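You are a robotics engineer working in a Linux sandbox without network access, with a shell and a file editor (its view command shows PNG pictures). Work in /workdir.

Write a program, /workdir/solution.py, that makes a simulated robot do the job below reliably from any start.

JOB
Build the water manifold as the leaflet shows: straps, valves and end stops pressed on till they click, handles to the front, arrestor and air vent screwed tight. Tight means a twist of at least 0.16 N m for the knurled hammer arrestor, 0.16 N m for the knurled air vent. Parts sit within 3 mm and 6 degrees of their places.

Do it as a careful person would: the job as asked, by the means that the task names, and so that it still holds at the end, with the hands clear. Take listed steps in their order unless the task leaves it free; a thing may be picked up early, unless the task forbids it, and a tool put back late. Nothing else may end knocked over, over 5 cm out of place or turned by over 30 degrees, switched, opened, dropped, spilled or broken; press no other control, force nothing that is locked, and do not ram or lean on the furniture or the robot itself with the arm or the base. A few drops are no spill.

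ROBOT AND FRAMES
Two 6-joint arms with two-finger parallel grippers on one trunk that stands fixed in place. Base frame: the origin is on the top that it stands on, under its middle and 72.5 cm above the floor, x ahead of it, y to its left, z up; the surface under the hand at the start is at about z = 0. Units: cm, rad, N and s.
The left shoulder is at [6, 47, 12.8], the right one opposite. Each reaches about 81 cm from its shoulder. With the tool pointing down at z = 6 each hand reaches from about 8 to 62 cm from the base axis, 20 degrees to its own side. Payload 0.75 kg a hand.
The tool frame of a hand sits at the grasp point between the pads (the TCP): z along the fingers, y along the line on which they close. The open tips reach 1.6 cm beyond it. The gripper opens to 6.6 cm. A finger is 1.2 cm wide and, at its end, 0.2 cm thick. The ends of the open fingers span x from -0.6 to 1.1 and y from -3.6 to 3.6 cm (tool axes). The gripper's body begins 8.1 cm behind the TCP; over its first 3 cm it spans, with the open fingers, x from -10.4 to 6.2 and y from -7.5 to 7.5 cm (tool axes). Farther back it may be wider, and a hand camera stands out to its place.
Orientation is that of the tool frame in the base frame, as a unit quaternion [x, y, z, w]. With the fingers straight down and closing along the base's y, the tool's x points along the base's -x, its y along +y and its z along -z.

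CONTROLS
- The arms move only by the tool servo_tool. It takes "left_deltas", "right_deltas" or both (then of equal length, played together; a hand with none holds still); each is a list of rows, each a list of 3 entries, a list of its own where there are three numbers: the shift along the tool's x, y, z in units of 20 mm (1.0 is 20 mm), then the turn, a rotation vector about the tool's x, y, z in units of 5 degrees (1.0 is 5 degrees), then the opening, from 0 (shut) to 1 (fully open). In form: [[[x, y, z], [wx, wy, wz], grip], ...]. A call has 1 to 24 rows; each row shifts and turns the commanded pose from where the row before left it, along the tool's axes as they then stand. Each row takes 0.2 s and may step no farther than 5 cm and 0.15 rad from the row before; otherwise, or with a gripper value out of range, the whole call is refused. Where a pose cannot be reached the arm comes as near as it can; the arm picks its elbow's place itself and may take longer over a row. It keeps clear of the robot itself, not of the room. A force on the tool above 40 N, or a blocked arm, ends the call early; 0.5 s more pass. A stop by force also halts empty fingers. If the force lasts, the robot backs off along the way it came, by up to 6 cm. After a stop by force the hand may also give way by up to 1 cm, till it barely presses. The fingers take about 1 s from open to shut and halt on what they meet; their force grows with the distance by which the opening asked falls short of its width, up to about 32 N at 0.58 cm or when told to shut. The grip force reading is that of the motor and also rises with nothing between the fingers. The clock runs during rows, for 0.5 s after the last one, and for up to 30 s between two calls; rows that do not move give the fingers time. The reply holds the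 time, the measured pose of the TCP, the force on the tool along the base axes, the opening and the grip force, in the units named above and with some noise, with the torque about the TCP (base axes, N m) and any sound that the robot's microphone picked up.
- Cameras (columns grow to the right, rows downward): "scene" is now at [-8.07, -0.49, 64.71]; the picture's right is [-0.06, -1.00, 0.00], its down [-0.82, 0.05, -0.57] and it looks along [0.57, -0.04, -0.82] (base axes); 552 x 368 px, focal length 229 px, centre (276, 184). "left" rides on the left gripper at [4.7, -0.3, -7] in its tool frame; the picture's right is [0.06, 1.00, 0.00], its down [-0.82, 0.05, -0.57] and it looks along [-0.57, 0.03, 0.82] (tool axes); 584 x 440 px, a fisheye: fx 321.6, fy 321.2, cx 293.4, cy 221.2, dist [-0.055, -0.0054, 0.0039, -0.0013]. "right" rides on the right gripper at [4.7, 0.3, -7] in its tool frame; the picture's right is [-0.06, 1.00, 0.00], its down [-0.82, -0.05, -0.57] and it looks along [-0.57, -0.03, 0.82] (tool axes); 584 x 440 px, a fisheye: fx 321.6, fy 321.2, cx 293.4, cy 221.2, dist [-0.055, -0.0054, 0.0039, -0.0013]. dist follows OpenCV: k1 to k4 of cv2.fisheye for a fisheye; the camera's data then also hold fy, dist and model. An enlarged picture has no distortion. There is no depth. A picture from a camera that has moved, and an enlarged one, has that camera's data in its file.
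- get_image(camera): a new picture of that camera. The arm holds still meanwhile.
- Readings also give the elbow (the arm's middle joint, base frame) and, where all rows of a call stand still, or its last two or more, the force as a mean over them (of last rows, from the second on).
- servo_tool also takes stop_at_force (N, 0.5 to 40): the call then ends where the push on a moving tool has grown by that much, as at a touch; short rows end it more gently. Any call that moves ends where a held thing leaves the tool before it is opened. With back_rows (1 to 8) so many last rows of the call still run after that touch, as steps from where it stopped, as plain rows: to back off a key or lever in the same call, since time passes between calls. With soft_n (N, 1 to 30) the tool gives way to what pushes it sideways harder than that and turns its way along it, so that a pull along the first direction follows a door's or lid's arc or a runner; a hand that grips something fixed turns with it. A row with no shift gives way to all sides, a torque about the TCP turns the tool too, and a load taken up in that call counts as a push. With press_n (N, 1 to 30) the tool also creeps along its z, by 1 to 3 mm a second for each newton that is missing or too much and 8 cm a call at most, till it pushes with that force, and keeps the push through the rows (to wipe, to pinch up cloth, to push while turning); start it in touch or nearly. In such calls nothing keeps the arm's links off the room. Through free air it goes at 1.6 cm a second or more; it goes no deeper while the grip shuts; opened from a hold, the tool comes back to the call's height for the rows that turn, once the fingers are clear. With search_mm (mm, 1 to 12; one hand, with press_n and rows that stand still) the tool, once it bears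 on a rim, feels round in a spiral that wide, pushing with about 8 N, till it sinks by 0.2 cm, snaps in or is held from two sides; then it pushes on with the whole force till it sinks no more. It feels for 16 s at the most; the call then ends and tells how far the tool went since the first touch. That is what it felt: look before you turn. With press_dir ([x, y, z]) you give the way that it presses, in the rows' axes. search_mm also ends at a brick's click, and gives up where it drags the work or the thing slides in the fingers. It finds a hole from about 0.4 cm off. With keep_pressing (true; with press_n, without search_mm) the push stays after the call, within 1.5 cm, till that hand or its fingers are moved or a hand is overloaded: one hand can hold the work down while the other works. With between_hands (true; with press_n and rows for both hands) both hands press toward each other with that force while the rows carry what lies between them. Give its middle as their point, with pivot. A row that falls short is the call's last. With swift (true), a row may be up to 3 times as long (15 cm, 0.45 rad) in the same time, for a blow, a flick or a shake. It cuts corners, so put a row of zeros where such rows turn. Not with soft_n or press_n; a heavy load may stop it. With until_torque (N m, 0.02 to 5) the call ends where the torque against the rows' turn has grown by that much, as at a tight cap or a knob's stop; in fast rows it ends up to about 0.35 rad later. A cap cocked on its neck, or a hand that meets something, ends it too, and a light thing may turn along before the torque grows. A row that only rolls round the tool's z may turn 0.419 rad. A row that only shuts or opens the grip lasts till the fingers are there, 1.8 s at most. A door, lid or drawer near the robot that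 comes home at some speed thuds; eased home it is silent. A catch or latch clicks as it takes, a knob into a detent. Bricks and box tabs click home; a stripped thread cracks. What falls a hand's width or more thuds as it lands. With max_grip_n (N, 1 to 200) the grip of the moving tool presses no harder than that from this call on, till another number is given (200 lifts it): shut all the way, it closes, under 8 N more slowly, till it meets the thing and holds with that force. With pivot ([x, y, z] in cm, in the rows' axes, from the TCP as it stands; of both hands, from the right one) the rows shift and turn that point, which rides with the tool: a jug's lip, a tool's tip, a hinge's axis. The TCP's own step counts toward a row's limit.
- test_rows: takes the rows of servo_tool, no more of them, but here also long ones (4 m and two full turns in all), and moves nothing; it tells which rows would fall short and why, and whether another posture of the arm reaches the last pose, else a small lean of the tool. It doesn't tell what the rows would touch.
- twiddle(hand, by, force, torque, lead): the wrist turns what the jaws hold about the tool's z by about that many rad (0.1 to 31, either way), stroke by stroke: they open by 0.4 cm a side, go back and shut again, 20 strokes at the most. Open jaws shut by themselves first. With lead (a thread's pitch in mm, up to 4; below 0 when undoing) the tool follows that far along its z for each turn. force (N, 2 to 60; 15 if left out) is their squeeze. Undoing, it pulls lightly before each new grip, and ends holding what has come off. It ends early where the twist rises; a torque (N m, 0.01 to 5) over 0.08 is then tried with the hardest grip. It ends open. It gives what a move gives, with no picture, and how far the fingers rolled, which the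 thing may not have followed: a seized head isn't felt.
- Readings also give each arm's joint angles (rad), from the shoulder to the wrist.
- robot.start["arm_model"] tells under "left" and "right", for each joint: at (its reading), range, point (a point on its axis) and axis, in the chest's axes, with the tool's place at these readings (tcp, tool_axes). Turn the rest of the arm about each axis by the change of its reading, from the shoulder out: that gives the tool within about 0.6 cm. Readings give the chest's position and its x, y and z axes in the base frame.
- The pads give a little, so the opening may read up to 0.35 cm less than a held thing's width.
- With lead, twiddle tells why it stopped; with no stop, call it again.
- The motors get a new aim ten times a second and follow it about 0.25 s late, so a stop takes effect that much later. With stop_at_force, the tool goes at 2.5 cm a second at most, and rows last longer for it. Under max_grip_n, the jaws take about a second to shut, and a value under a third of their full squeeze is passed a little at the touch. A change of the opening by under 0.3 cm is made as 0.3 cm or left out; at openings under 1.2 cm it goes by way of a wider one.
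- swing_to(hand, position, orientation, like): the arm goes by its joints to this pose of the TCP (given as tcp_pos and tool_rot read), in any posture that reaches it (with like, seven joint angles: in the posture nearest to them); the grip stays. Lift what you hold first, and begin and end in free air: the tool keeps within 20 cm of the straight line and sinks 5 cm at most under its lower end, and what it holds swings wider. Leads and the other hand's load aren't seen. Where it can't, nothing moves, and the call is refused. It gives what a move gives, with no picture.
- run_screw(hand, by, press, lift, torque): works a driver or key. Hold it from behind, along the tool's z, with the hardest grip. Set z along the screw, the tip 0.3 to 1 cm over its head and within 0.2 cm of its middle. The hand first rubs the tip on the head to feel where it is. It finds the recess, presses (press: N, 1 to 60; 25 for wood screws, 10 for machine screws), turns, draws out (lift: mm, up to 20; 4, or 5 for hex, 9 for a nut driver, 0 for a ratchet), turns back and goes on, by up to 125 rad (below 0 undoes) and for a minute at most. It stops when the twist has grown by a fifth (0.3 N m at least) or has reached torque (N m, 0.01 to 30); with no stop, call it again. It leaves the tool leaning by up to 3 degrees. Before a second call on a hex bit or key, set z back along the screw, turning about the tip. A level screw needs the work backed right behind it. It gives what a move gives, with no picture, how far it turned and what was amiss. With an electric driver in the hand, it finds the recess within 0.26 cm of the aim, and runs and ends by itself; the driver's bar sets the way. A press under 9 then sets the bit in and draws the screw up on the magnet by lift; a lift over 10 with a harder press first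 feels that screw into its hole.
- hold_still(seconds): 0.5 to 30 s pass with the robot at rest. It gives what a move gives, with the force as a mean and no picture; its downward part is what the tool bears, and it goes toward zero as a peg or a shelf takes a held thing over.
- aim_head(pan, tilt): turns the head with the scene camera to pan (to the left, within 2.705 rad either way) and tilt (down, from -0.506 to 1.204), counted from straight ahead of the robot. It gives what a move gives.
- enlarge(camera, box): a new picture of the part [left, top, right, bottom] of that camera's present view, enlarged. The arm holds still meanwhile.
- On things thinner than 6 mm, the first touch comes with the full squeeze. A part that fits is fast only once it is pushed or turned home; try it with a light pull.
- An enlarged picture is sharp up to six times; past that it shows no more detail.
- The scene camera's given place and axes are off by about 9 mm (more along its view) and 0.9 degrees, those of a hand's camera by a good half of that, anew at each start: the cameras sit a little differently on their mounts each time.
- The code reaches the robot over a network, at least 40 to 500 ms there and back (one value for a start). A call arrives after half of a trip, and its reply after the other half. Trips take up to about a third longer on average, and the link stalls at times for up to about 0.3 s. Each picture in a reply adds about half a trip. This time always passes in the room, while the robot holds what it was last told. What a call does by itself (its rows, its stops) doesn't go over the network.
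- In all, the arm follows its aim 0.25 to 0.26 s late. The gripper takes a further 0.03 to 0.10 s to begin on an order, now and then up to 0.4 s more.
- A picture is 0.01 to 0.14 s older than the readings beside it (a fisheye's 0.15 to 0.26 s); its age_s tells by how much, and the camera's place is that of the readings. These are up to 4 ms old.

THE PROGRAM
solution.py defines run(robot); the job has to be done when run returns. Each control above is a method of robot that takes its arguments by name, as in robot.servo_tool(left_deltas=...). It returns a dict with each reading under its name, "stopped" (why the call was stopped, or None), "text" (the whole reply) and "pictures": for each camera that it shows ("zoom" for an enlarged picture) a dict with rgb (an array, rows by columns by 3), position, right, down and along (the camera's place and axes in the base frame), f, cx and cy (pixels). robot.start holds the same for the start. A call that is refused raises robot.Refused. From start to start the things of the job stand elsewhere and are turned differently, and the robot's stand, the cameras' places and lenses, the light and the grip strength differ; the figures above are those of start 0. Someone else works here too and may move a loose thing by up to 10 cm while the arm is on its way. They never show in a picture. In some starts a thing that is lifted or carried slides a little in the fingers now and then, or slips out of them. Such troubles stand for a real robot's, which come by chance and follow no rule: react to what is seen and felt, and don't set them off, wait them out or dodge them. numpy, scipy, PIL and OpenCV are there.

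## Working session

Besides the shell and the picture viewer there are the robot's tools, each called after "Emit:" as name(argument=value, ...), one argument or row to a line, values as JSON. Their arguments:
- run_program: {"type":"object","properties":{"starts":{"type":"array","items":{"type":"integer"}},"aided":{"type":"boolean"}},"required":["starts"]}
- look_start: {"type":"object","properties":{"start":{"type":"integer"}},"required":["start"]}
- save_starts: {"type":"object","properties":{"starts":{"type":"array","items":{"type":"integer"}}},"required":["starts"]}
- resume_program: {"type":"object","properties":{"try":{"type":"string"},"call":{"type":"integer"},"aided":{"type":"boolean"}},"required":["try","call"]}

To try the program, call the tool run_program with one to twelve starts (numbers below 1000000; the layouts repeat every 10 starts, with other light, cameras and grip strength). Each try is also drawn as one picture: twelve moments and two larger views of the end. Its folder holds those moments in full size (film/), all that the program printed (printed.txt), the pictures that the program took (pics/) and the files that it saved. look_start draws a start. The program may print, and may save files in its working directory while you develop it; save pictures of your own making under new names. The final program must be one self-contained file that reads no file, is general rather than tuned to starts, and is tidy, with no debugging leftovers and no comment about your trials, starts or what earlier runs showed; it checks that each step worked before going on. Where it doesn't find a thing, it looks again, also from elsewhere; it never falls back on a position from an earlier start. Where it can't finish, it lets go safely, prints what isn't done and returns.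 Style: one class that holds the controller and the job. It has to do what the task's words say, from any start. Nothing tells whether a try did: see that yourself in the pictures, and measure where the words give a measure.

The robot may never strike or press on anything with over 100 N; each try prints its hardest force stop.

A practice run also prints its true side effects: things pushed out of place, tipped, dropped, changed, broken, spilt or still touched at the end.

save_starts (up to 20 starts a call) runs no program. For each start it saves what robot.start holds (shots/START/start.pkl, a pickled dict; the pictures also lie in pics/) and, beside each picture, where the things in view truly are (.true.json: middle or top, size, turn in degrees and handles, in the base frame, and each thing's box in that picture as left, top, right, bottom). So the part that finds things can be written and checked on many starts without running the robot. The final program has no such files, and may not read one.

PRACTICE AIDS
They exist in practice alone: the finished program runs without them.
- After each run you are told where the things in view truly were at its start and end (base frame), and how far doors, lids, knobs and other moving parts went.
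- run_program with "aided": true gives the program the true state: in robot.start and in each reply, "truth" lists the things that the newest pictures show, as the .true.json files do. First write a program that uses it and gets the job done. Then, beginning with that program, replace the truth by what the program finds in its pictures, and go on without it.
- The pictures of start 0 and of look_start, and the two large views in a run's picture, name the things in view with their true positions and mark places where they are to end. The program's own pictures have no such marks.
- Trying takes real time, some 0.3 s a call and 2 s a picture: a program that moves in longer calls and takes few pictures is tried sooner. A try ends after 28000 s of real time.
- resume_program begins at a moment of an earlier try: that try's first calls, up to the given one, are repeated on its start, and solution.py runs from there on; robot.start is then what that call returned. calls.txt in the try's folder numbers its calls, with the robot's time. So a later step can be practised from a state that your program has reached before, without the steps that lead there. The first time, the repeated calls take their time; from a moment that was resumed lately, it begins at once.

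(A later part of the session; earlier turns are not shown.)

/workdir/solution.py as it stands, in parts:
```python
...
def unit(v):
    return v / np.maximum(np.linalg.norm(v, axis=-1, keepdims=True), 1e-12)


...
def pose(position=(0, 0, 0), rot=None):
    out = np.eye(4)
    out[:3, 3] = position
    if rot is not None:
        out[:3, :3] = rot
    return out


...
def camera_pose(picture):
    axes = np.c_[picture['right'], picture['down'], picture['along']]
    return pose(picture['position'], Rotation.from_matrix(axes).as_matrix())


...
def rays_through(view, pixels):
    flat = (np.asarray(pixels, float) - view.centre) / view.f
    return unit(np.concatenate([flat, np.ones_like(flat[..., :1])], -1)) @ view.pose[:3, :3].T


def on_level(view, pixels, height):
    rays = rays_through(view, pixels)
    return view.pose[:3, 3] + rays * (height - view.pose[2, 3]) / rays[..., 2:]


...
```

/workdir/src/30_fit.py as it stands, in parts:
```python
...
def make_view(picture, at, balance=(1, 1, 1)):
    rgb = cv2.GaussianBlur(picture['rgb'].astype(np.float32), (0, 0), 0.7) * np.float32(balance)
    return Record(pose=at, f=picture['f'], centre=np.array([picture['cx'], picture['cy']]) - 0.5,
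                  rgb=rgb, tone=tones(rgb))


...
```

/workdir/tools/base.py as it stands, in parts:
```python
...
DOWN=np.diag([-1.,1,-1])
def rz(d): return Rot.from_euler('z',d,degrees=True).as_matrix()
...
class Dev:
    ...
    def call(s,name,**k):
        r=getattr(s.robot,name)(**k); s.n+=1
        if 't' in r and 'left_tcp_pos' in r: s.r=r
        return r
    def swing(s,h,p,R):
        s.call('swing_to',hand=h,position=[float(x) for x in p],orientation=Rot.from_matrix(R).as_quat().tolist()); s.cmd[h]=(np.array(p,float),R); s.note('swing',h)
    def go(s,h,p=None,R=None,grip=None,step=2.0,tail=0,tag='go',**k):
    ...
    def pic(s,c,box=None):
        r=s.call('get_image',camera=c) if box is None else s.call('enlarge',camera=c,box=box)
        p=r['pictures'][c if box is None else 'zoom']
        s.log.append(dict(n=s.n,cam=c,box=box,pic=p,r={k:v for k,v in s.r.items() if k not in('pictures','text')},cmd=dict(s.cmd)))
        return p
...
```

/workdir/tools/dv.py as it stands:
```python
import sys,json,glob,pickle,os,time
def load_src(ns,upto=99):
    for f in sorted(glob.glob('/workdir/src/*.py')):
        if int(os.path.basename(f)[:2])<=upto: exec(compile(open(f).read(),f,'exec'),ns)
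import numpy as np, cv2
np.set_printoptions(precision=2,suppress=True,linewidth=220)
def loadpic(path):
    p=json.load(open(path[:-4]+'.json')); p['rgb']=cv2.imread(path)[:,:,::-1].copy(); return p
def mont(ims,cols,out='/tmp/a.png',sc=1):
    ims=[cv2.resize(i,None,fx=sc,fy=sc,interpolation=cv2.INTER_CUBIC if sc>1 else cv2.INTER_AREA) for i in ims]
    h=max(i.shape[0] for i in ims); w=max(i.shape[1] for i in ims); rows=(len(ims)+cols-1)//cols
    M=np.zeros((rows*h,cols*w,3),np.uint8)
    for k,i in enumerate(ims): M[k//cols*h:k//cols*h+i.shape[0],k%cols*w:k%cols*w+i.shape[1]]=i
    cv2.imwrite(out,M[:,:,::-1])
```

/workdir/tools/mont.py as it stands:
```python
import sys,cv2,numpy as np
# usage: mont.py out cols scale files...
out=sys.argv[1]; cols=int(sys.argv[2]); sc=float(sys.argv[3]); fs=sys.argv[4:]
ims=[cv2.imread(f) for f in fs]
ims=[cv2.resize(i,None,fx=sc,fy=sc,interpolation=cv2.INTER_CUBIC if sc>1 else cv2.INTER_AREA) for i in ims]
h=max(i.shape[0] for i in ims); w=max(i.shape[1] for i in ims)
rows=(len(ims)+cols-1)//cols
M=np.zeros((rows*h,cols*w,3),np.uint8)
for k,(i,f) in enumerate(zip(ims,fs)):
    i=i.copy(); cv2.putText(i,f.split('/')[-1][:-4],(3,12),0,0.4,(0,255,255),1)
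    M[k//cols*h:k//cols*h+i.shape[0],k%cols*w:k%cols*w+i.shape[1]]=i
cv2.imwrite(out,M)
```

View /workdir/start0/pics/000_scene.png

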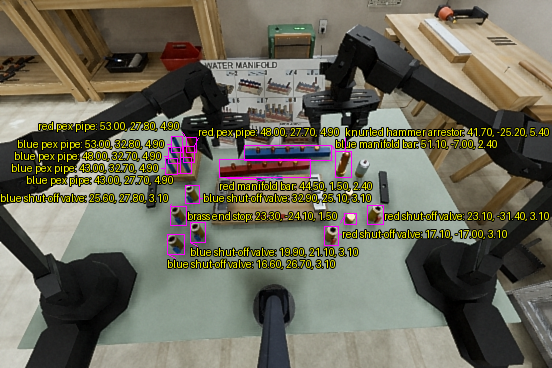

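```bash
cd /workdir && ls runs runs/002*/pics runs/003_start1/pics runs/005*/pics runs/006*/pics runs/007*/pics | head -150; cat tools/ba.py; cat /tmp/k1.py; cat /tmp/f1.py
```

```text
runs:
002_start0
003_start1
003_start2
003_start3
003_start4
003_start5
003_start6
003_start7
003_start8
003_start9
004_start0
005_start0
006_start0
007_start0
008_start0

runs/002_start0/pics:
000_left.json
000_left.png
000_right.json
000_right.png
000_scene.json
000_scene.png
002_scene.json
002_scene.png
003_zoom.json
003_zoom.png
004_zoom.json
004_zoom.png
005_zoom.json
005_zoom.png
006_zoom.json
006_zoom.png
007_zoom.json
007_zoom.png
008_zoom.json
008_zoom.png
009_zoom.json
009_zoom.png
010_zoom.json
010_zoom.png
011_zoom.json
011_zoom.png
012_zoom.json
012_zoom.png
013_zoom.json
013_zoom.png
014_zoom.json
014_zoom.png

runs/003_start1/pics:
000_left.json
000_left.png
000_right.json
000_right.png
000_scene.json
000_scene.png
002_scene.json
002_scene.png
003_zoom.json
003_zoom.png
004_zoom.json
004_zoom.png
005_zoom.json
005_zoom.png
006_zoom.json
006_zoom.png
007_zoom.json
007_zoom.png
008_zoom.json
008_zoom.png

runs/005_start0/pics:
000_left.json
000_left.png
000_right.json
000_right.png
000_scene.json
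000_scene.png
004_right.json
004_right.png
005_zoom.json
005_zoom.png
006_zoom.json
006_zoom.png
007_zoom.json
007_zoom.png
009_zoom.json
009_zoom.png
012_right.json
012_right.png
013_zoom.json
013_zoom.png
017_right.json
017_right.png
018_zoom.json
018_zoom.png
021_right.json
021_right.png
022_zoom.json
022_zoom.png
026_right.json
026_right.png
027_zoom.json
027_zoom.png
030_right.json
030_right.png
031_zoom.json
031_zoom.png
035_right.json
035_right.png
036_zoom.json
036_zoom.png
040_left.json
040_left.png
041_scene.json
041_scene.png
042_zoom.json
042_zoom.png
044_left.json
044_left.png
045_zoom.json
045_zoom.png

runs/006_start0/pics:
000_left.json
000_left.png
000_right.json
000_right.png
000_scene.json
000_scene.png
003_zoom.json
003_zoom.png
006_zoom.json
006_zoom.png
008_zoom.json
008_zoom.png
010_zoom.json
010_zoom.png
013_zoom.json
013_zoom.png
015_zoom.json
015_zoom.png
017_zoom.json
017_zoom.png
020_zoom.json
020_zoom.png
022_zoom.json
022_zoom.png
import scipy.sparse as sp
def local_coords(w,e):
    nb=len(w.blocks); isb=e.piece<nb
    V=w.blocks[e.piece[isb]][:,BLOCK_EDGES]; P=e.point[isb][:,None]
    a=V[:,:,1]-V[:,:,0]; t=np.clip(((P-V[:,:,0])*a).sum(2)/(a*a).sum(2),0,1)
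    k=np.linalg.norm(V[:,:,0]+a*t[...,None]-P,axis=2).argmin(1); t=t[np.arange(len(k)),k]
    c=w.cones[e.piece[~isb]-nb]; d=e.point[~isb]-c[:,:3]; z=(d*c[:,3:6]).sum(1); u=unit(d-c[:,3:6]*z[:,None]); s=z/c[:,6]
    def f(w2):
        out=np.zeros_like(e.point); B=w2.blocks[e.piece[isb]]; i=np.arange(len(k))
        out[isb]=B[i,BLOCK_EDGES[k,0]]*(1-t[:,None])+B[i,BLOCK_EDGES[k,1]]*t[:,None]
        c=w2.cones[e.piece[~isb]-nb]; out[~isb]=c[:,:3]+c[:,3:6]*(c[:,6]*s)[:,None]+u*(c[:,7]+(c[:,8]-c[:,7])*s)[:,None]
        return out
    return f
def bundle(views,B,P,free,reaches,bsig,Bprior=None,psig=0.3,models_=None,bias=False):
    # views: Record with .group, .prior ; B list of [kind,pose]
    mk=models_ or models
    G=max(v.group for v in views)+1; nB=len(B); n=6*G+6*nB+len(free); P00=dict(P); Bprior=Bprior or [b[1].copy() for b in B]
    for reach in reaches:
        M=mk(P); w=compose([(M[k],T) for k,T in B]); ws=[]
        for k in free:
            M2=mk({**P,k:P[k]+0.01}); ws.append(compose([(M2[q],T) for q,T in B]))
        Js=[];PL=[];ME=[];W=[];VI=[]
        for vi,v in enumerate(views):
            e=visible_edges(v,w,list(range(nB)),5)
            if len(e.point)==0: continue
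            pl,me=edge_candidates(v,e,reach); a=edge_gradient(v,e); N=len(a); J=np.zeros((N,n))
            J[:,6*v.group:6*v.group+6]=-np.c_[a,np.cross(e.point-v.pose[:3,3],a)]
            o=np.array([b[1][:3,3] for b in B])[e.owner]
            J[np.arange(N)[:,None],6*G+6*e.owner[:,None]+np.arange(6)]=np.c_[a,np.cross(e.point-o,a)]
            f=local_coords(w,e); p0=f(w)
            for j,w2 in enumerate(ws): J[:,6*G+6*nB+j]=((f(w2)-p0)*a).sum(1)/0.01
            Js.append(sp.csr_matrix(J));PL.append(pl);ME.append(me);W.append(e.weight);VI+=[vi]*N
        J=sp.vstack(Js).tocsr();PL=np.concatenate(PL);ME=np.concatenate(ME);W=np.concatenate(W);VI=np.array(VI)
        sig=np.r_[np.tile([1.5]*3+[0.08]*3,G),np.concatenate(bsig),[psig]*len(free)]; x0=np.zeros(n)
        for v in views: x0[6*v.group:6*v.group+6]=offset(v.prior,v.pose)
        for i in range(nB): x0[6*G+6*i:6*G+6*i+6]=offset(Bprior[i],B[i][1])
        x0[6*G+6*nB:]=[P00[k]-P[k] for k in free]
        x=np.zeros(n)
        for blur in np.geomspace(reach/2,max(1.0,reach/6),8):
            pull,wt=soft_match(PL,ME,J@x,blur); wt=wt*W/(2+blur)**2
            H=(J.T@J.multiply(wt[:,None])).toarray()+np.diag(sig**-2.0)
            x+=np.linalg.solve(H,J.T@(wt*pull)+(x0-x)/sig**2)
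        for v in views: v.pose=nudged(v.pose,x[6*v.group:6*v.group+6])
        for i in range(nB): B[i][1]=nudged(B[i][1],x[6*G+6*i:6*G+6*i+6])
        for j,k in enumerate(free): P[k]+=x[6*G+6*nB+j]
        pull,wt=soft_match(PL,ME,J@x,1.5)
        print('reach',reach,'N',len(W),'match',round(wt.mean(),3),'rms',round(np.sqrt((wt*pull**2).sum()/wt.sum()),2))
    sd=np.sqrt(np.diag(np.linalg.inv(H)))[6*G+6*nB:]
    return np.bincount(VI,wt)/np.maximum(np.bincount(VI),1),dict(zip(free,sd))
def coarse(v,w,wanted,reach):
    e=visible_edges(v,w,wanted,6); s=best_shift(v,e,reach); c=project(v,e.point).mean(0)
    v.pose=pose(v.pose[:3,3],aligning(rays_through(v,c+s),rays_through(v,c))@v.pose[:3,:3]); return s
import sys; sys.path.insert(0,'/workdir/tools')
from dv import *
load_src(globals(),40)
views,B,P,Bp,bsig=pickle.load(open('/tmp/ba2.pkl','rb'))
hv=[v for v in views if '/' in v.name]
L=pickle.load(open('runs/006_start0/log.pkl','rb')); logs=L['log']+[l for l in pickle.load(open('runs/005_start0/log.pkl','rb'))['log'] if l['box']][4:10]
print(len(hv),len(logs))
for h in ('left','right'):
    ch=make_chain(L['model'][h],np.array([0,0,12.8]))
    t0,_,pts=forward(ch,np.zeros(6)); print(h,pts,t0)
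    A=[];b=[];info=[]
    for v,l in zip(hv,logs):
        if l['cam']!=h: continue
        q=np.array(l['r'][h+'_joint angles'])[JOINTS]; T,J,pts=forward(ch,q)
        Tr=pose(l['r'][h+'_tcp_pos'],Rotation.from_quat(l['r'][h+'_tool_rot']).as_matrix())
        C=v.prior; mount=inv(Tr)@C
        Jc=J.copy(); Jc[:3]+=np.cross(J[3:].T,C[:3,3]-T[:3,3]).T
        Mt=np.zeros((6,6)); Mt[:3,:3]=Mt[3:,3:]=T[:3,:3]
        d=offset(v.pose,C); dq=np.linalg.solve(Jc,d)
        com=apply(T,[-1,0,-10.]); lever=np.array([np.cross(com-pts[j],-Z)@J[3:,j] for j in range(6)])
        print(v.name,'q',q,'dq',dq/DEG,'lev',lever.round(0),'fkerr',np.abs(offset(Tr,T)[:3]).max().round(2))
        A.append(np.c_[Jc,Mt,Jc*lever/30]);b.append(d)
    W=np.array([1/0.1]*3+[1/0.005]*3); A=np.array(A)*W[:,None]; b=np.array(b)*W
    sig=np.r_[[0.04]*6,[0.4]*3,[0.007]*3,[0.02]*6]
    x=np.linalg.lstsq(np.r_[A.reshape(-1,18),np.diag(1/sig)],np.r_[b.ravel(),np.zeros(18)],rcond=None)[0]
    print('dq0',x[:6]/DEG,'mount',x[6:9],x[9:12]/DEG,'flex',x[12:]/DEG); r=(b-A@x)/W; r[:,3:]/=DEG; print('res rms',r.std(0)); print(mount.round(3))
import sys; sys.path.insert(0,'/workdir/tools')
from dv import *
load_src(globals(),40); exec(open('tools/pm.py').read()); exec(open('tools/ba.py').read())
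L=pickle.load(open('runs/007_start0/log.pkl','rb'))['log'][:20]
P=dict(tz=1.6,tx0=-0.6,tx1=0.6,ti=0.0,tt=0.15,bx0=-1.7,bx1=1.7,bi=0.0,bt=1.4)
def fm(p):
    p=Record(**p)
    return {s:solid(block(BLACK,(p.bx0,p.bx1),(s*p.bi,s*p.bt),(-2.5,p.tz),((p.tx0,p.tx1),(s*p.ti,s*p.tt)))) for s in (1,-1)}
mo={'right':np.r_[-0.08,0.73,0.52,np.array([-0.21,-0.12,-0.16])*DEG],'left':np.r_[0.68,-0.06,-0.63,np.array([0.1,-0.38,0])*DEG]}
views=[];B=[]
for i,l in enumerate(L):
    h=l['cam']; w=l['r'][h+'_width']
    if w<1: continue
    Tr=pose(l['r'][h+'_tcp_pos'],Rotation.from_quat(l['r'][h+'_tool_rot']).as_matrix()); m=inv(Tr)@camera_pose(l['pic'])
    if i in(0,10): m0=m; print(m.round(4))
    o=pose((0,500*i,0)); v=make_view(l['pic'],o@nudged(m0,mo[h])); v.prior=v.pose; v.group=int(h=='left'); views.append(v)
    B+=[[s,o@pose((0,s*w/2,0))] for s in (1,-1)]
ve=visible_edges
def visible_edges(v,w,wanted,*a):
    e=ve(v,w,wanted,*a); k=(e.point[:,2]>-2.3)&(e.sides[:,0]!=e.sides[:,1])&(np.abs(e.point[:,1]-v.pose[1,3])<50)
    return Record(**{a:b[k] for a,b in vars(e).items()})
src=open('tools/ba.py').read().replace('[1.5]*3+[0.08]*3','[0.15]*3+[0.004]*3'); exec(src)
q,sd=bundle(views,B,P,[k for k in P if k!='tz'],[30,20,12,8,5,4],[np.full(6,1e-7)]*len(B),models_=fm)
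print({k:round(v,3) for k,v in P.items()},q)
for v in (views[0],views[-1]): o=offset(v.pose,v.prior); print(o[:3],o[3:]/DEG)
M=fm(P); mont([overlay(v,[(M[k],T) for k,T in B],spacing=4) for v in (views[0],views[5],views[10],views[15])],4,sc=0.8)
```

```bash
cd /workdir && python3 tools/mont.py /tmp/a.png 2 1.4 runs/002_start0/pics/00{3,4,5,6}_zoom.png && python3 tools/mont.py /tmp/b.png 3 0.8 runs/006_start0/pics/0{03,06,08,10,13,15,17,20,22}_zoom.png; python3 -c "
import pickle
s=pickle.load(open('shots/0/start.pkl','rb'))
print(s.keys()); print(s['arm_model']['right'])
import json
print(open('shots/0/pics/000_scene.true.json').read()[:1500])
"; ls shots/0 shots/0/pics
```

```text
dict_keys(['stopped', 'text', 't', 'left_tcp_pos', 'left_tool_rot', 'left_wrist_force', 'left_ft_torque', 'left_width', 'left_gripper_force', 'left_joint angles', 'left_elbow', 'right_tcp_pos', 'right_tool_rot', 'right_wrist_force', 'right_ft_torque', 'right_width', 'right_gripper_force', 'right_joint angles', 'right_elbow', 'chest position', 'chest axes', 'head pan, tilt', 'pictures', 'arm_model'])
{'at': [0.8882, 0.21433, 0.0, 1.13586, 0.00157, 1.81322, 0.88174], 'range': [[-3.05433, 3.05433], [-1.81514, 1.22173], [0.0, 0.0], [0.03491, 3.10669], [-3.05433, 3.05433], [-1.8326, 2.19911], [-3.05433, 3.05433]], 'point': [[6.0, -47.0, -4.8], [6.0, -47.0, 0.0], [6.0, -47.0, 0.0], [13.69, -37.54, 28.05], [26.01, -22.39, 32.43], [32.16, -14.82, 34.62], [32.0, -14.99, 24.15]], 'axis': [[0.0, 0.0, 1.0], [-0.7759, 0.6308, 0.0], [0.0, 0.0, 0.0], [-0.7759, 0.6308, 0.0], [0.6155, 0.7571, 0.2189], [-0.7761, 0.6306, 0.0016], [-0.0149, -0.0158, -0.9998]], 'slides': [False, False, False, False, False, False, False], 'tcp': [31.87, -15.14, 14.65], 'tool_axes': [[-0.9999, -0.0058, 0.0142], [-0.0061, 0.9999, -0.0157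], [-0.0141, -0.0158, -0.9998]]}
{"time_s": 0.0, "things": [{"name": "blue manifold bar", "centre": [51.1, -7.0, 2.4], "size": [32.0, 2.6, 4.8], "yaw": -90.0, "tilt": 0, "foot_top_z": [0.0, 4.8], "box": [244, 145, 331, 160]}, {"name": "blue pex pipe", "centre": [43.0, 32.7, 4.9], "size": [1.6, 1.6, 9.0], "yaw": -90.0, "tilt": 0, "foot_top_z": [0.4, 9.4], "box": [165, 158, 177, 174]}, {"name": "blue pex pipe", "centre": [48.0, 32.7, 4.9], "size": [1.6, 1.6, 9.0], "yaw": -90.0, "tilt": 0, "foot_top_z": [0.4, 9.4], "box": [168, 147, 180, 163]}, {"name": "blue pex pipe", "centre": [53.0, 32.8, 4.9], "size": [1.6, 1.6, 9.0], "yaw": -90.0, "tilt": 0, "foot_top_z": [0.4, 9.4], "box": [171, 136, 182, 152]}, {"name": "blue pex pipe", "centre": [43.0, 27.7, 4.9], "size": [1.6, 1.6, 9.0], "yaw": -90.0, "tilt": 0, "foot_top_z": [0.4, 9.4], "box": [180, 157, 191, 173]}, {"name": "red manifold bar", "centre": [44.5, 1.5, 2.4], "size": [32.0, 2.6, 4.8], "yaw": -87.0, "tilt": 0, "foot_top_z": [0.0, 4.8], "box": [219, 159, 310, 177]}, {"name": "red pex pipe", "centre": [48.0, 27.7, 4.9], "size": [1.6, 1.6, 9.0], "yaw": -90.0, "tilt": 0, "foot_top_z": [0.4, 9.4], "box": [183, 146, 194, 162]}, {"name": "red pex pipe", "centre": [53.0, 27.8, 4.9], "size": [1.6, 1.6, 9.0], "yaw": -90.0, "tilt": 0, "foot_top_z": [0.4, 9.4], "box": [186, 137, 196, 152]}, {"name": "blue shut-off valve", "centre": [19.9, 21.1, 3.1], "size": [2.7, 4.0, 6.2], "yaw": -82.0, "tilt": 0, "foot_top_z": [0.0, 6.2], "box": [190, 222, 205, 242]}, {"name": "bl
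shots/0:
pics
start.pkl

shots/0/pics:
000_left.json
000_left.png
000_left.true.json
000_right.json
000_right.png
000_right.true.json
000_scene.json
000_scene.png
000_scene.true.json
```

View /tmp/a.png

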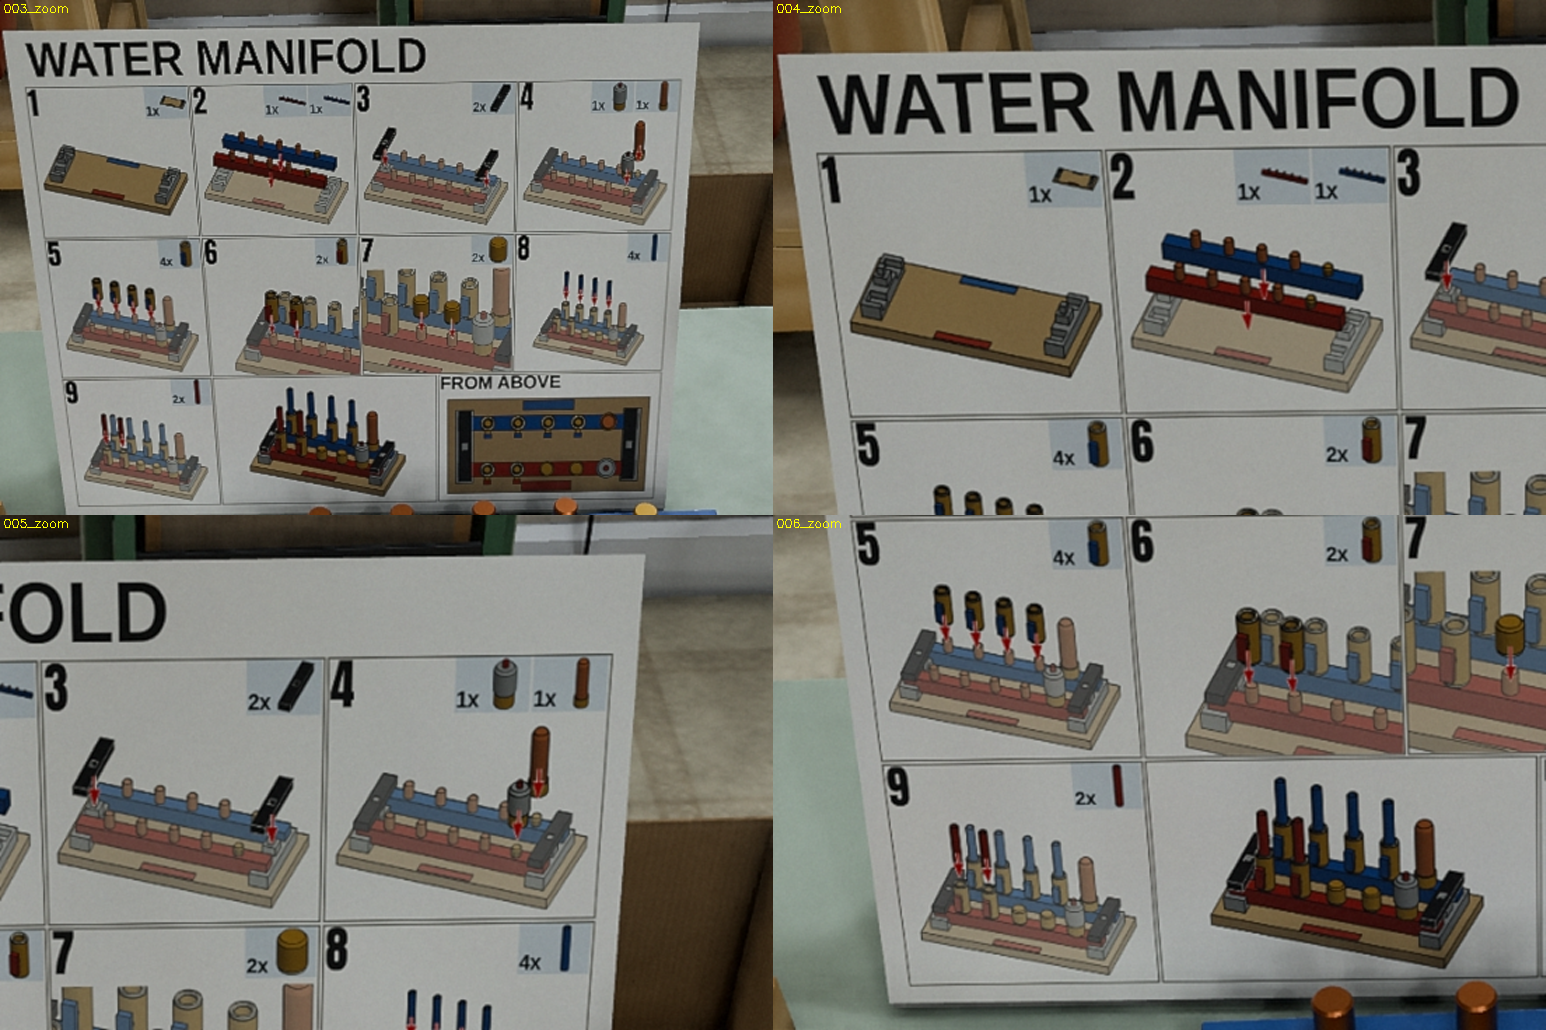

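View /tmp/b.png

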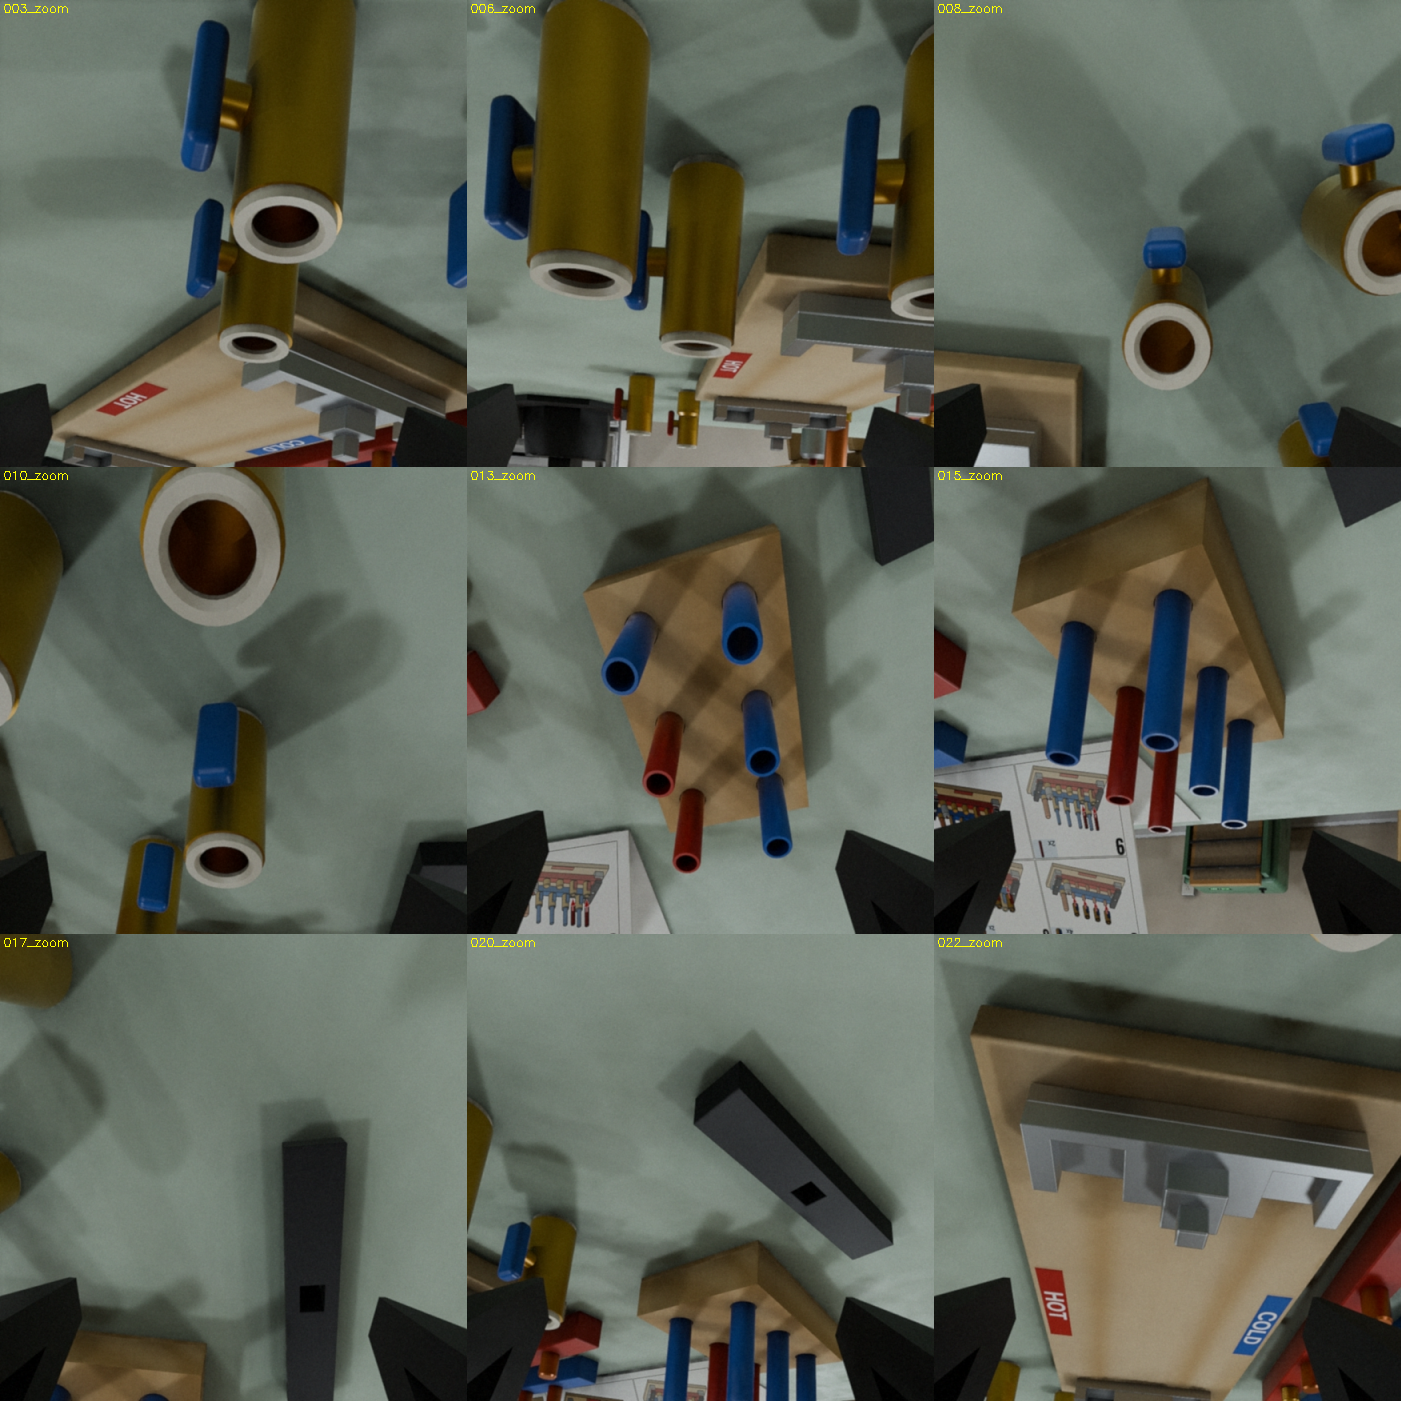

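```bash
cd /workdir && ls runs/007_start0/pics/*.png | tr '\n' ' '; python3 - <<'E'
import pickle
L=pickle.load(open('runs/007_start0/log.pkl','rb'))['log']
for l in L[18:]: print(l['n'],l['cam'],l['box'],l['r']['left_tcp_pos'],l['r']['left_tool_rot'],l['r']['right_tcp_pos'],l['r']['right_tool_rot'],l['r']['left_width'],l['r']['right_width'])
E
cat runs/008_start0/calls.txt | head -20; ls runs/008_start0
```

```text
runs/007_start0/pics/000_left.png runs/007_start0/pics/000_right.png runs/007_start0/pics/000_scene.png runs/007_start0/pics/005_zoom.png runs/007_start0/pics/006_zoom.png runs/007_start0/pics/008_zoom.png runs/007_start0/pics/009_zoom.png runs/007_start0/pics/011_zoom.png runs/007_start0/pics/012_zoom.png runs/007_start0/pics/015_zoom.png runs/007_start0/pics/016_zoom.png runs/007_start0/pics/018_zoom.png runs/007_start0/pics/019_zoom.png runs/007_start0/pics/023_zoom.png runs/007_start0/pics/024_zoom.png runs/007_start0/pics/026_zoom.png runs/007_start0/pics/027_zoom.png runs/007_start0/pics/029_zoom.png runs/007_start0/pics/031_zoom.png runs/007_start0/pics/033_zoom.png runs/007_start0/pics/034_zoom.png runs/007_start0/pics/036_zoom.png runs/007_start0/pics/037_zoom.png runs/007_start0/pics/044_zoom.png runs/007_start0/pics/046_zoom.png runs/007_start0/pics/048_zoom.png 32 left [100, 40, 484, 400] [49.76, 44.98, 12.82] [0.499, 0.866, -0.008, -0.015] [34.77, -49.94, 11.48] [-0.002, 1.0, 0.001, -0.011] 0.0 6.6
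33 left [200, 110, 400, 230] [49.76, 44.98, 12.82] [0.499, 0.866, -0.008, -0.015] [34.77, -49.94, 11.48] [-0.002, 1.0, 0.001, -0.011] 0.0 6.6
38 left [150, 90, 434, 350] [24.26, 13.07, 23.22] [0.563, 0.566, -0.43, 0.422] [24.01, -6.25, 19.2] [0.0, 1.0, -0.01, -0.004] 6.6 6.6
40 left [150, 90, 434, 350] [24.24, 13.08, 23.21] [0.562, 0.566, -0.43, 0.422] [24.06, -6.15, 19.16] [-0.703, 0.711, -0.004, -0.009] 6.6 6.6
42 left [150, 90, 434, 350] [24.21, 13.09, 23.19] [0.562, 0.566, -0.43, 0.422] [24.1, -6.14, 19.18] [1.0, -0.007, -0.003, 0.01] 6.6 6.6
1 1.7 s swing_to
2 3.6 s swing_to
3 4.4 s servo_tool
4 5.2 s servo_tool
5 6.0 s servo_tool
6 6.8 s servo_tool
7 7.6 s servo_tool
8 8.4 s servo_tool
9 9.2 s servo_tool
10 10.0 s servo_tool
11 10.8 s servo_tool
12 11.6 s servo_tool
13 12.4 s servo_tool
14 13.2 s servo_tool
15 14.0 s servo_tool
16 14.8 s servo_tool
17 15.5 s servo_tool
18 16.3 s servo_tool
19 17.1 s servo_tool
20 17.9 s servo_tool
calls.txt
film
film.png
id.pkl
pics
printed.txt
solution.py
```

```bash
cd /workdir && python3 tools/mont.py /tmp/a.png 3 0.9 runs/007_start0/pics/0{44,46,48,05,11,18}_zoom.png
```

```text
(no output)
```

View /tmp/a.png

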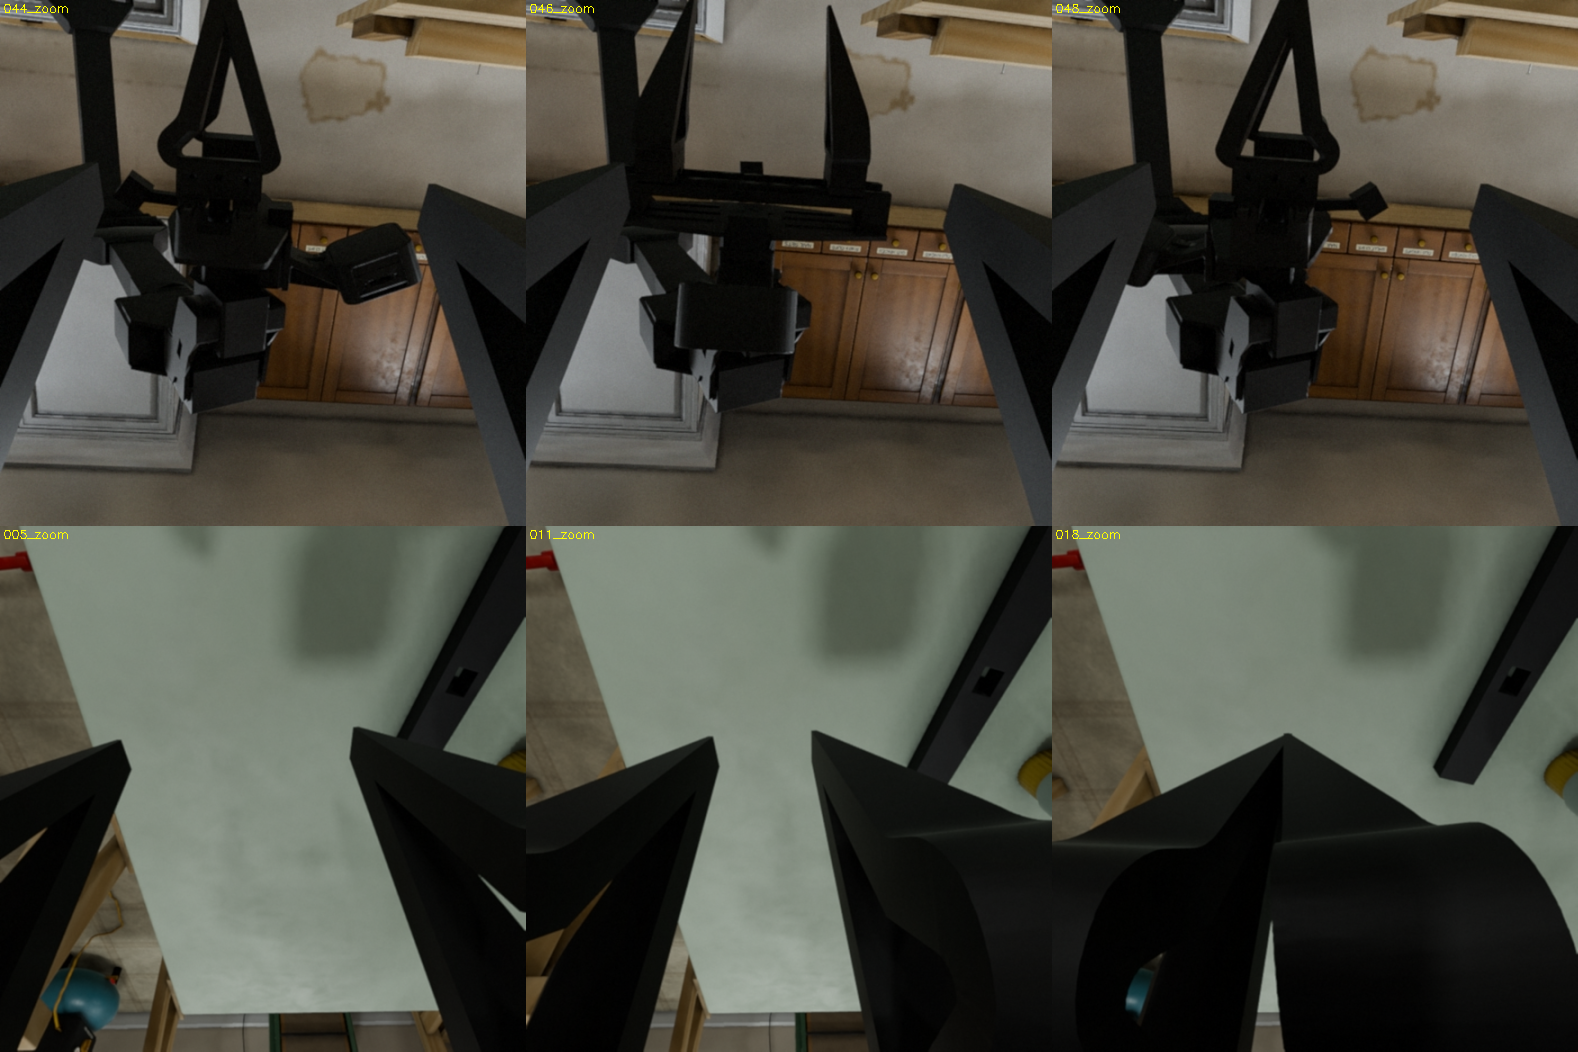

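```bash
cd /workdir && python3 tools/mont.py /tmp/a.png 3 0.95 runs/003_start{1,2,3,4,5,6}/pics/003_zoom.png runs/003_start{1,2,6}/pics/002_scene.png; python3 /tmp/k1.py 2>&1 | tail -30; python3 - <<'E'
import json
for k in range(3,9): 
    p=json.load(open(f'runs/003_start1/pics/00{k}_zoom.json')); print(k,p)
E
```

```text
31 31
left [[0. 0. 1.]
 [0. 1. 0.]
 [0. 1. 0.]
 [0. 0. 1.]
 [0. 1. 0.]
 [0. 0. 1.]] [[ 1.    0.    0.   11.96]
 [ 0.    1.    0.   47.  ]
 [ 0.    0.    1.   92.78]
 [ 0.    0.    0.    1.  ]]
Traceback (most recent call last):
  File "/tmp/k1.py", line 19, in <module>
    d=offset(v.pose,C); dq=np.linalg.solve(Jc,d)
                           ~~~~~~~~~~~~~~~^^^^^^
numpy.linalg.LinAlgError: Last 2 dimensions of the array must be square
3 {'position': [-8.71, -0.77, 64.08], 'right': [-0.1046, -0.9945, 0.0], 'down': [-0.8591, 0.0904, -0.5038], 'along': [0.5011, -0.0527, -0.8638], 'f': 783.5, 'cx': 312.8, 'cy': 484.5, 'age_s': 0.042}
4 {'position': [-8.71, -0.77, 64.08], 'right': [-0.1046, -0.9945, 0.0], 'down': [-0.8591, 0.0904, -0.5038], 'along': [0.5011, -0.0527, -0.8638], 'f': 839.5, 'cx': 575.0, 'cy': 279.3, 'age_s': 0.052}
5 {'position': [-8.71, -0.77, 64.08], 'right': [-0.1046, -0.9945, 0.0], 'down': [-0.8591, 0.0904, -0.5038], 'along': [0.5011, -0.0527, -0.8638], 'f': 839.5, 'cx': 49.3, 'cy': 322.0, 'age_s': 0.053}
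6 {'position': [-8.71, -0.77, 64.08], 'right': [-0.1046, -0.9945, 0.0], 'down': [-0.8591, 0.0904, -0.5038], 'along': [0.5011, -0.0527, -0.8638], 'f': 839.5, 'cx': 571.7, 'cy': 9.9, 'age_s': 0.03}
7 {'position': [-8.71, -0.77, 64.08], 'right': [-0.1046, -0.9945, 0.0], 'down': [-0.8591, 0.0904, -0.5038], 'along': [0.5011, -0.0527, -0.8638], 'f': 839.5, 'cx': -3.3, 'cy': 69.0, 'age_s': 0.04}
8 {'position': [-8.71, -0.77, 64.08], 'right': [-0.1046, -0.9945, 0.0], 'down': [-0.8591, 0.0904, -0.5038], 'along': [0.5011, -0.0527, -0.8638], 'f': 839.5, 'cx': 299.0, 'cy': 213.6, 'age_s': 0.051}
```

View /tmp/a.png

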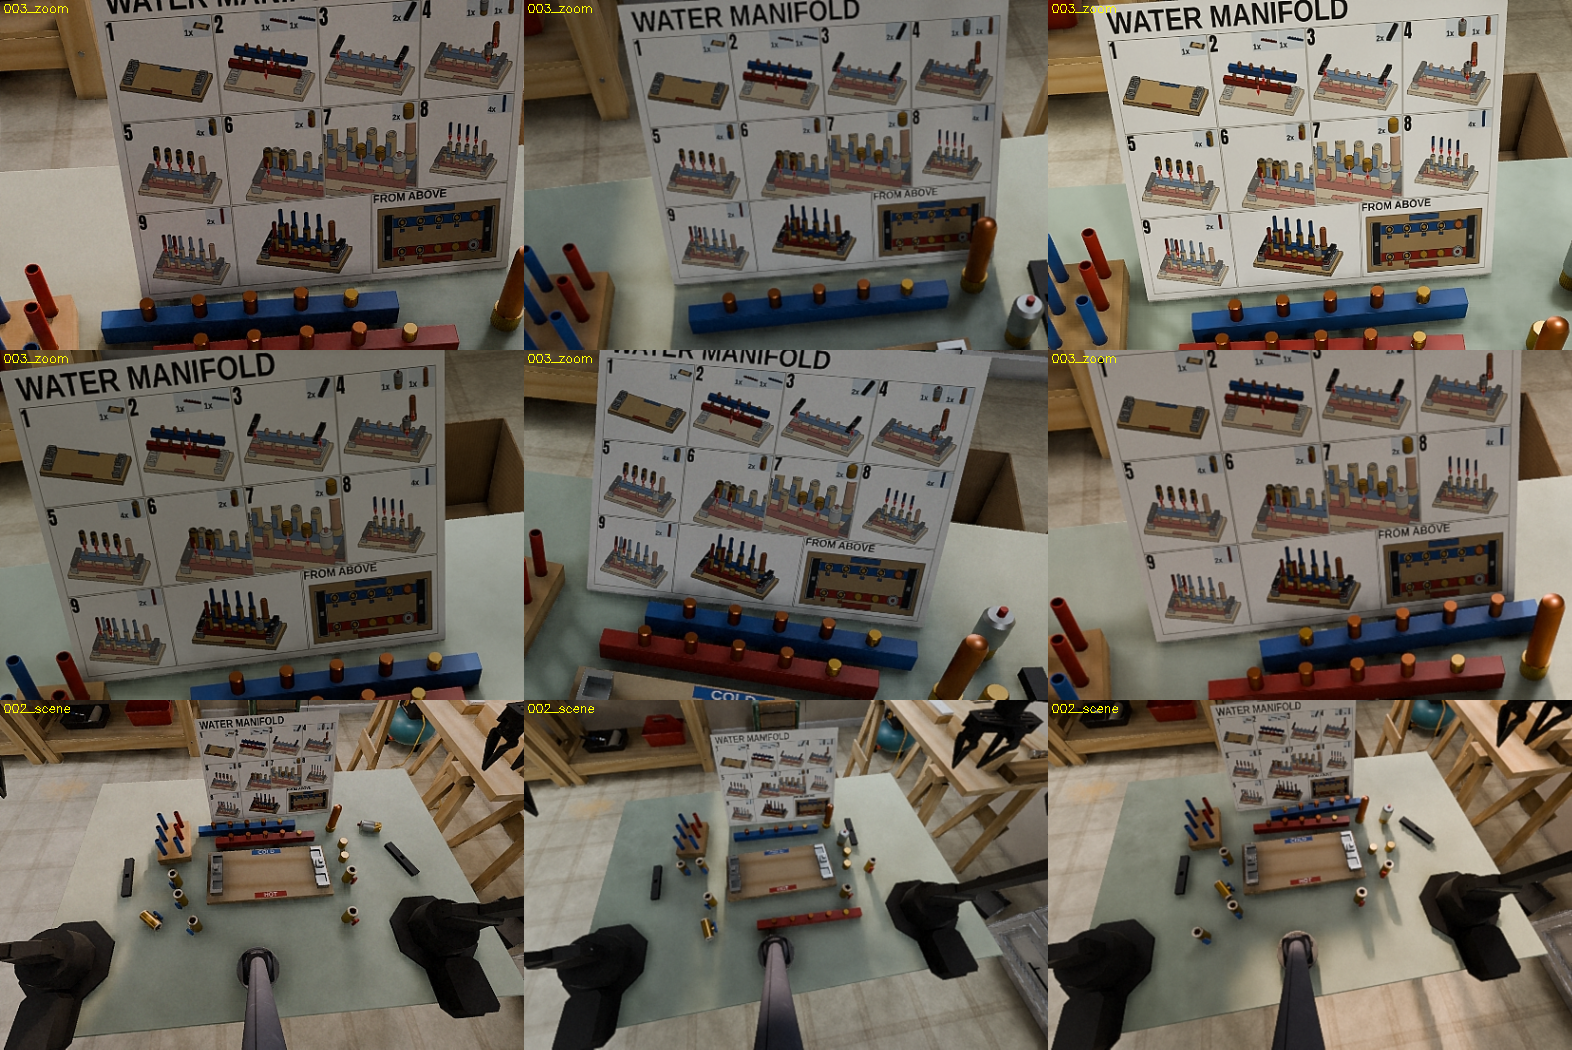

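```bash
cd /workdir && cat > /tmp/l1.py <<'E'
import sys; sys.path.insert(0,'/workdir/tools')
from dv import *
load_src(globals(),40)
D={1:((0,0),(143,296),(514,263),(104,0)),2:((524,0),(678,286),(993,257),(619,5)),3:((1048,0),(1148,300),(1490,273),(1096,0)),4:((0,350),(77,682),(444,637),(1,363)),5:((524,350),(587,590),(918,628),(604,350)),6:((1048,350),(1157,641),(1513,598),(1086,350))}
for k,(o,bl,br,l) in D.items():
    p=loadpic(f'runs/003_start{k}/pics/003_zoom.png'); v=make_view(p,camera_pose(p))
    f=lambda q:(np.array(q)-o)/0.95
    a,b=on_level(v,f(bl),0.2),on_level(v,f(br),0.2); u=unit(b-a); r=rays_through(v,f(l)); c=v.pose[:3,3]; t=c+r*((a-c)@u)/(r@u)
    d=t-a
    T=json.load(open(f'shots/{k}/pics/000_scene.true.json'))['things']
    T=pickle.load(open(f'runs/003_start{k}/truth.pkl','rb'))
    if isinstance(T,dict): T=T.get('things',T)
    while isinstance(T[0],list): T=sum(T,[])
    print(k,a,b,'w',np.linalg.norm(b-a).round(1),'len',np.linalg.norm(d).round(1),'lean',round(math.degrees(math.atan2(np.hypot(*d[:2]),d[2])),1),[(t['name'][:4],t['centre'],t['yaw']) for t in T if 'bar' in t['name']][:2])
E
python3 /tmp/l1.py; cat runs/003_start1/solution.py | sed -n '/^def run/,$p'; grep -o '"name": "[^"]*"' -h shots/*/pics/*.true.json | sort | uniq -c
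```

```text
1 [51.67 10.49  0.2 ] [ 52.29 -32.85   0.2 ] w 43.4 len 30.3 lean 46.3 [('blue', [44.9, 0.4, 2.4], -89.0), ('red ', [39.7, -5.2, 2.4], -89.0)]
2 [51.81 11.44  0.2 ] [ 50.25 -29.93   0.2 ] w 41.4 len 30.3 lean 27.2 [('blue', [43.4, -6.2, 2.4], -92.0), ('red ', [8.6, -11.5, 2.4], -92.0)]
3 [50.11 16.15  0.2 ] [ 51.4  -25.25   0.2 ] w 41.4 len 30.2 lean 33.5 [('blue', [45.4, -4.6, 2.4], -88.0), ('red ', [39.7, -3.2, 2.4], -92.0)]
4 [48.59 18.16  0.2 ] [ 49.66 -23.12   0.2 ] w 41.3 len 29.7 lean 36.1 [('blue', [45.6, -8.8, 2.4], -90.0), ('red ', [40.8, -6.1, 2.4], -89.0)]
5 [53.41 18.99  0.2 ] [ 54.71 -21.85   0.2 ] w 40.9 len 27.7 lean 35.2 [('blue', [50.2, -4.1, 2.4], -90.0), ('red ', [44.8, 0.3, 2.4], -90.0)]
6 [53.81 15.37  0.2 ] [ 53.76 -27.59   0.2 ] w 43.0 len 28.4 lean 32.6 [('blue', [46.8, -13.0, 2.4], 93.0), ('red ', [40.6, -7.0, 2.4], -93.0)]
def run(robot):
    s=robot.start
    def rows(side,tgt):
        p=np.array(s[side+'_tcp_pos']); d=np.array(tgt)-p
        return [[[-d[0]/24,d[1]/24,-d[2]/24],[0,0,0],1]]*12
    r=robot.servo_tool(left_deltas=rows('left',[32,50,32]), right_deltas=rows('right',[32,-54,32]))
    r=robot.get_image(camera='scene'); p=r['pictures']['scene']
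    def proj(X):
        d=np.array(X)-p['position']; z=d@p['along']
        return np.array([p['cx']+p['f']*(d@p['right'])/z,p['cy']+p['f']*(d@p['down'])/z])
    c=proj([56,-4,12])
    robot.enlarge(camera='scene',box=[int(c[0]-90),max(0,int(c[1]-60)),int(c[0]+90),max(0,int(c[1]-60))+120])
    for X in ([40,22,0],[40,-28,0],[14,20,0],[14,-26,0],[30,-3,0]):
        c=proj(X)
        robot.enlarge(camera='scene',box=[int(c[0]-84),int(c[1]-60),int(c[0]-84)+168,int(c[1]-60)+112])
    pickle.dump(r['truth'],open('truth.pkl','wb'))
     30 "name": "blue manifold bar"
    120 "name": "blue pex pipe"
    120 "name": "blue shut-off valve"
     30 "name": "brass end stop"
     30 "name": "knurled hammer arrestor"
     30 "name": "red manifold bar"
     60 "name": "red pex pipe"
     60 "name": "red shut-off valve"
```

```bash
cd /workdir && cat tools/base.py > solution.py && cat >> solution.py <<'E'
def run(robot):
    d=Dev(robot); s=robot.start
    def rows(side,tgt):
        p=np.array(s[side+'_tcp_pos']); e=np.array(tgt)-p; d.cmd[side]=(np.array(tgt,float),DOWN)
        return [[[-e[0]/24,e[1]/24,-e[2]/24],[0,0,0],1]]*12
    d.call('servo_tool',left_deltas=rows('left',[32,50,28]), right_deltas=rows('right',[32,-50,28]))
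    d.call('aim_head',pan=0,tilt=1.05)
    p=d.pic('scene'); truth=d.r.get('truth')
    def proj(X):
        e=np.array(X)-p['position']; z=e@p['along']
        return np.array([p['cx']+p['f']*(e@p['right'])/z,p['cy']+p['f']*(e@p['down'])/z])
    c=np.array([proj(X) for X in ([-6,40,0],[-6,-40,0],[58,45,10],[58,-45,10])]); lo=np.maximum(c.min(0),0); hi=np.minimum(c.max(0),(552,368)); m=(lo+hi)/2
    for xs in ((lo[0],m[0]+2),(m[0]-2,hi[0])):
        for ys in ((lo[1],m[1]+2),(m[1]-2,hi[1])):
            d.pic('scene',[int(xs[0]),int(ys[0]),int(xs[1]),int(ys[1])])
    for h,g in (('left',1),('right',-1)):
        d.note=lambda *a:None
        d.swing(h,[22,g*14,22],rz(-g*50)@DOWN)
        d.pic(h,[100,20,484,380])
        d.go(h,[24,g*26,14],grip=0.55,tail=3)
        d.pic(h,[100,20,484,380])
        d.swing(h,[32,g*50,28],DOWN)
    for l in d.log: l['pic']={k:v for k,v in l['pic'].items()}
    pickle.dump(dict(log=d.log,model=s['arm_model'],start={k:v for k,v in s.items() if k not in('pictures',)},pics={c:{k:v for k,v in q.items() if k!='rgb'} for c,q in s['pictures'].items()}),open('log.pkl','wb'))
E
```

```text
(no output)
```

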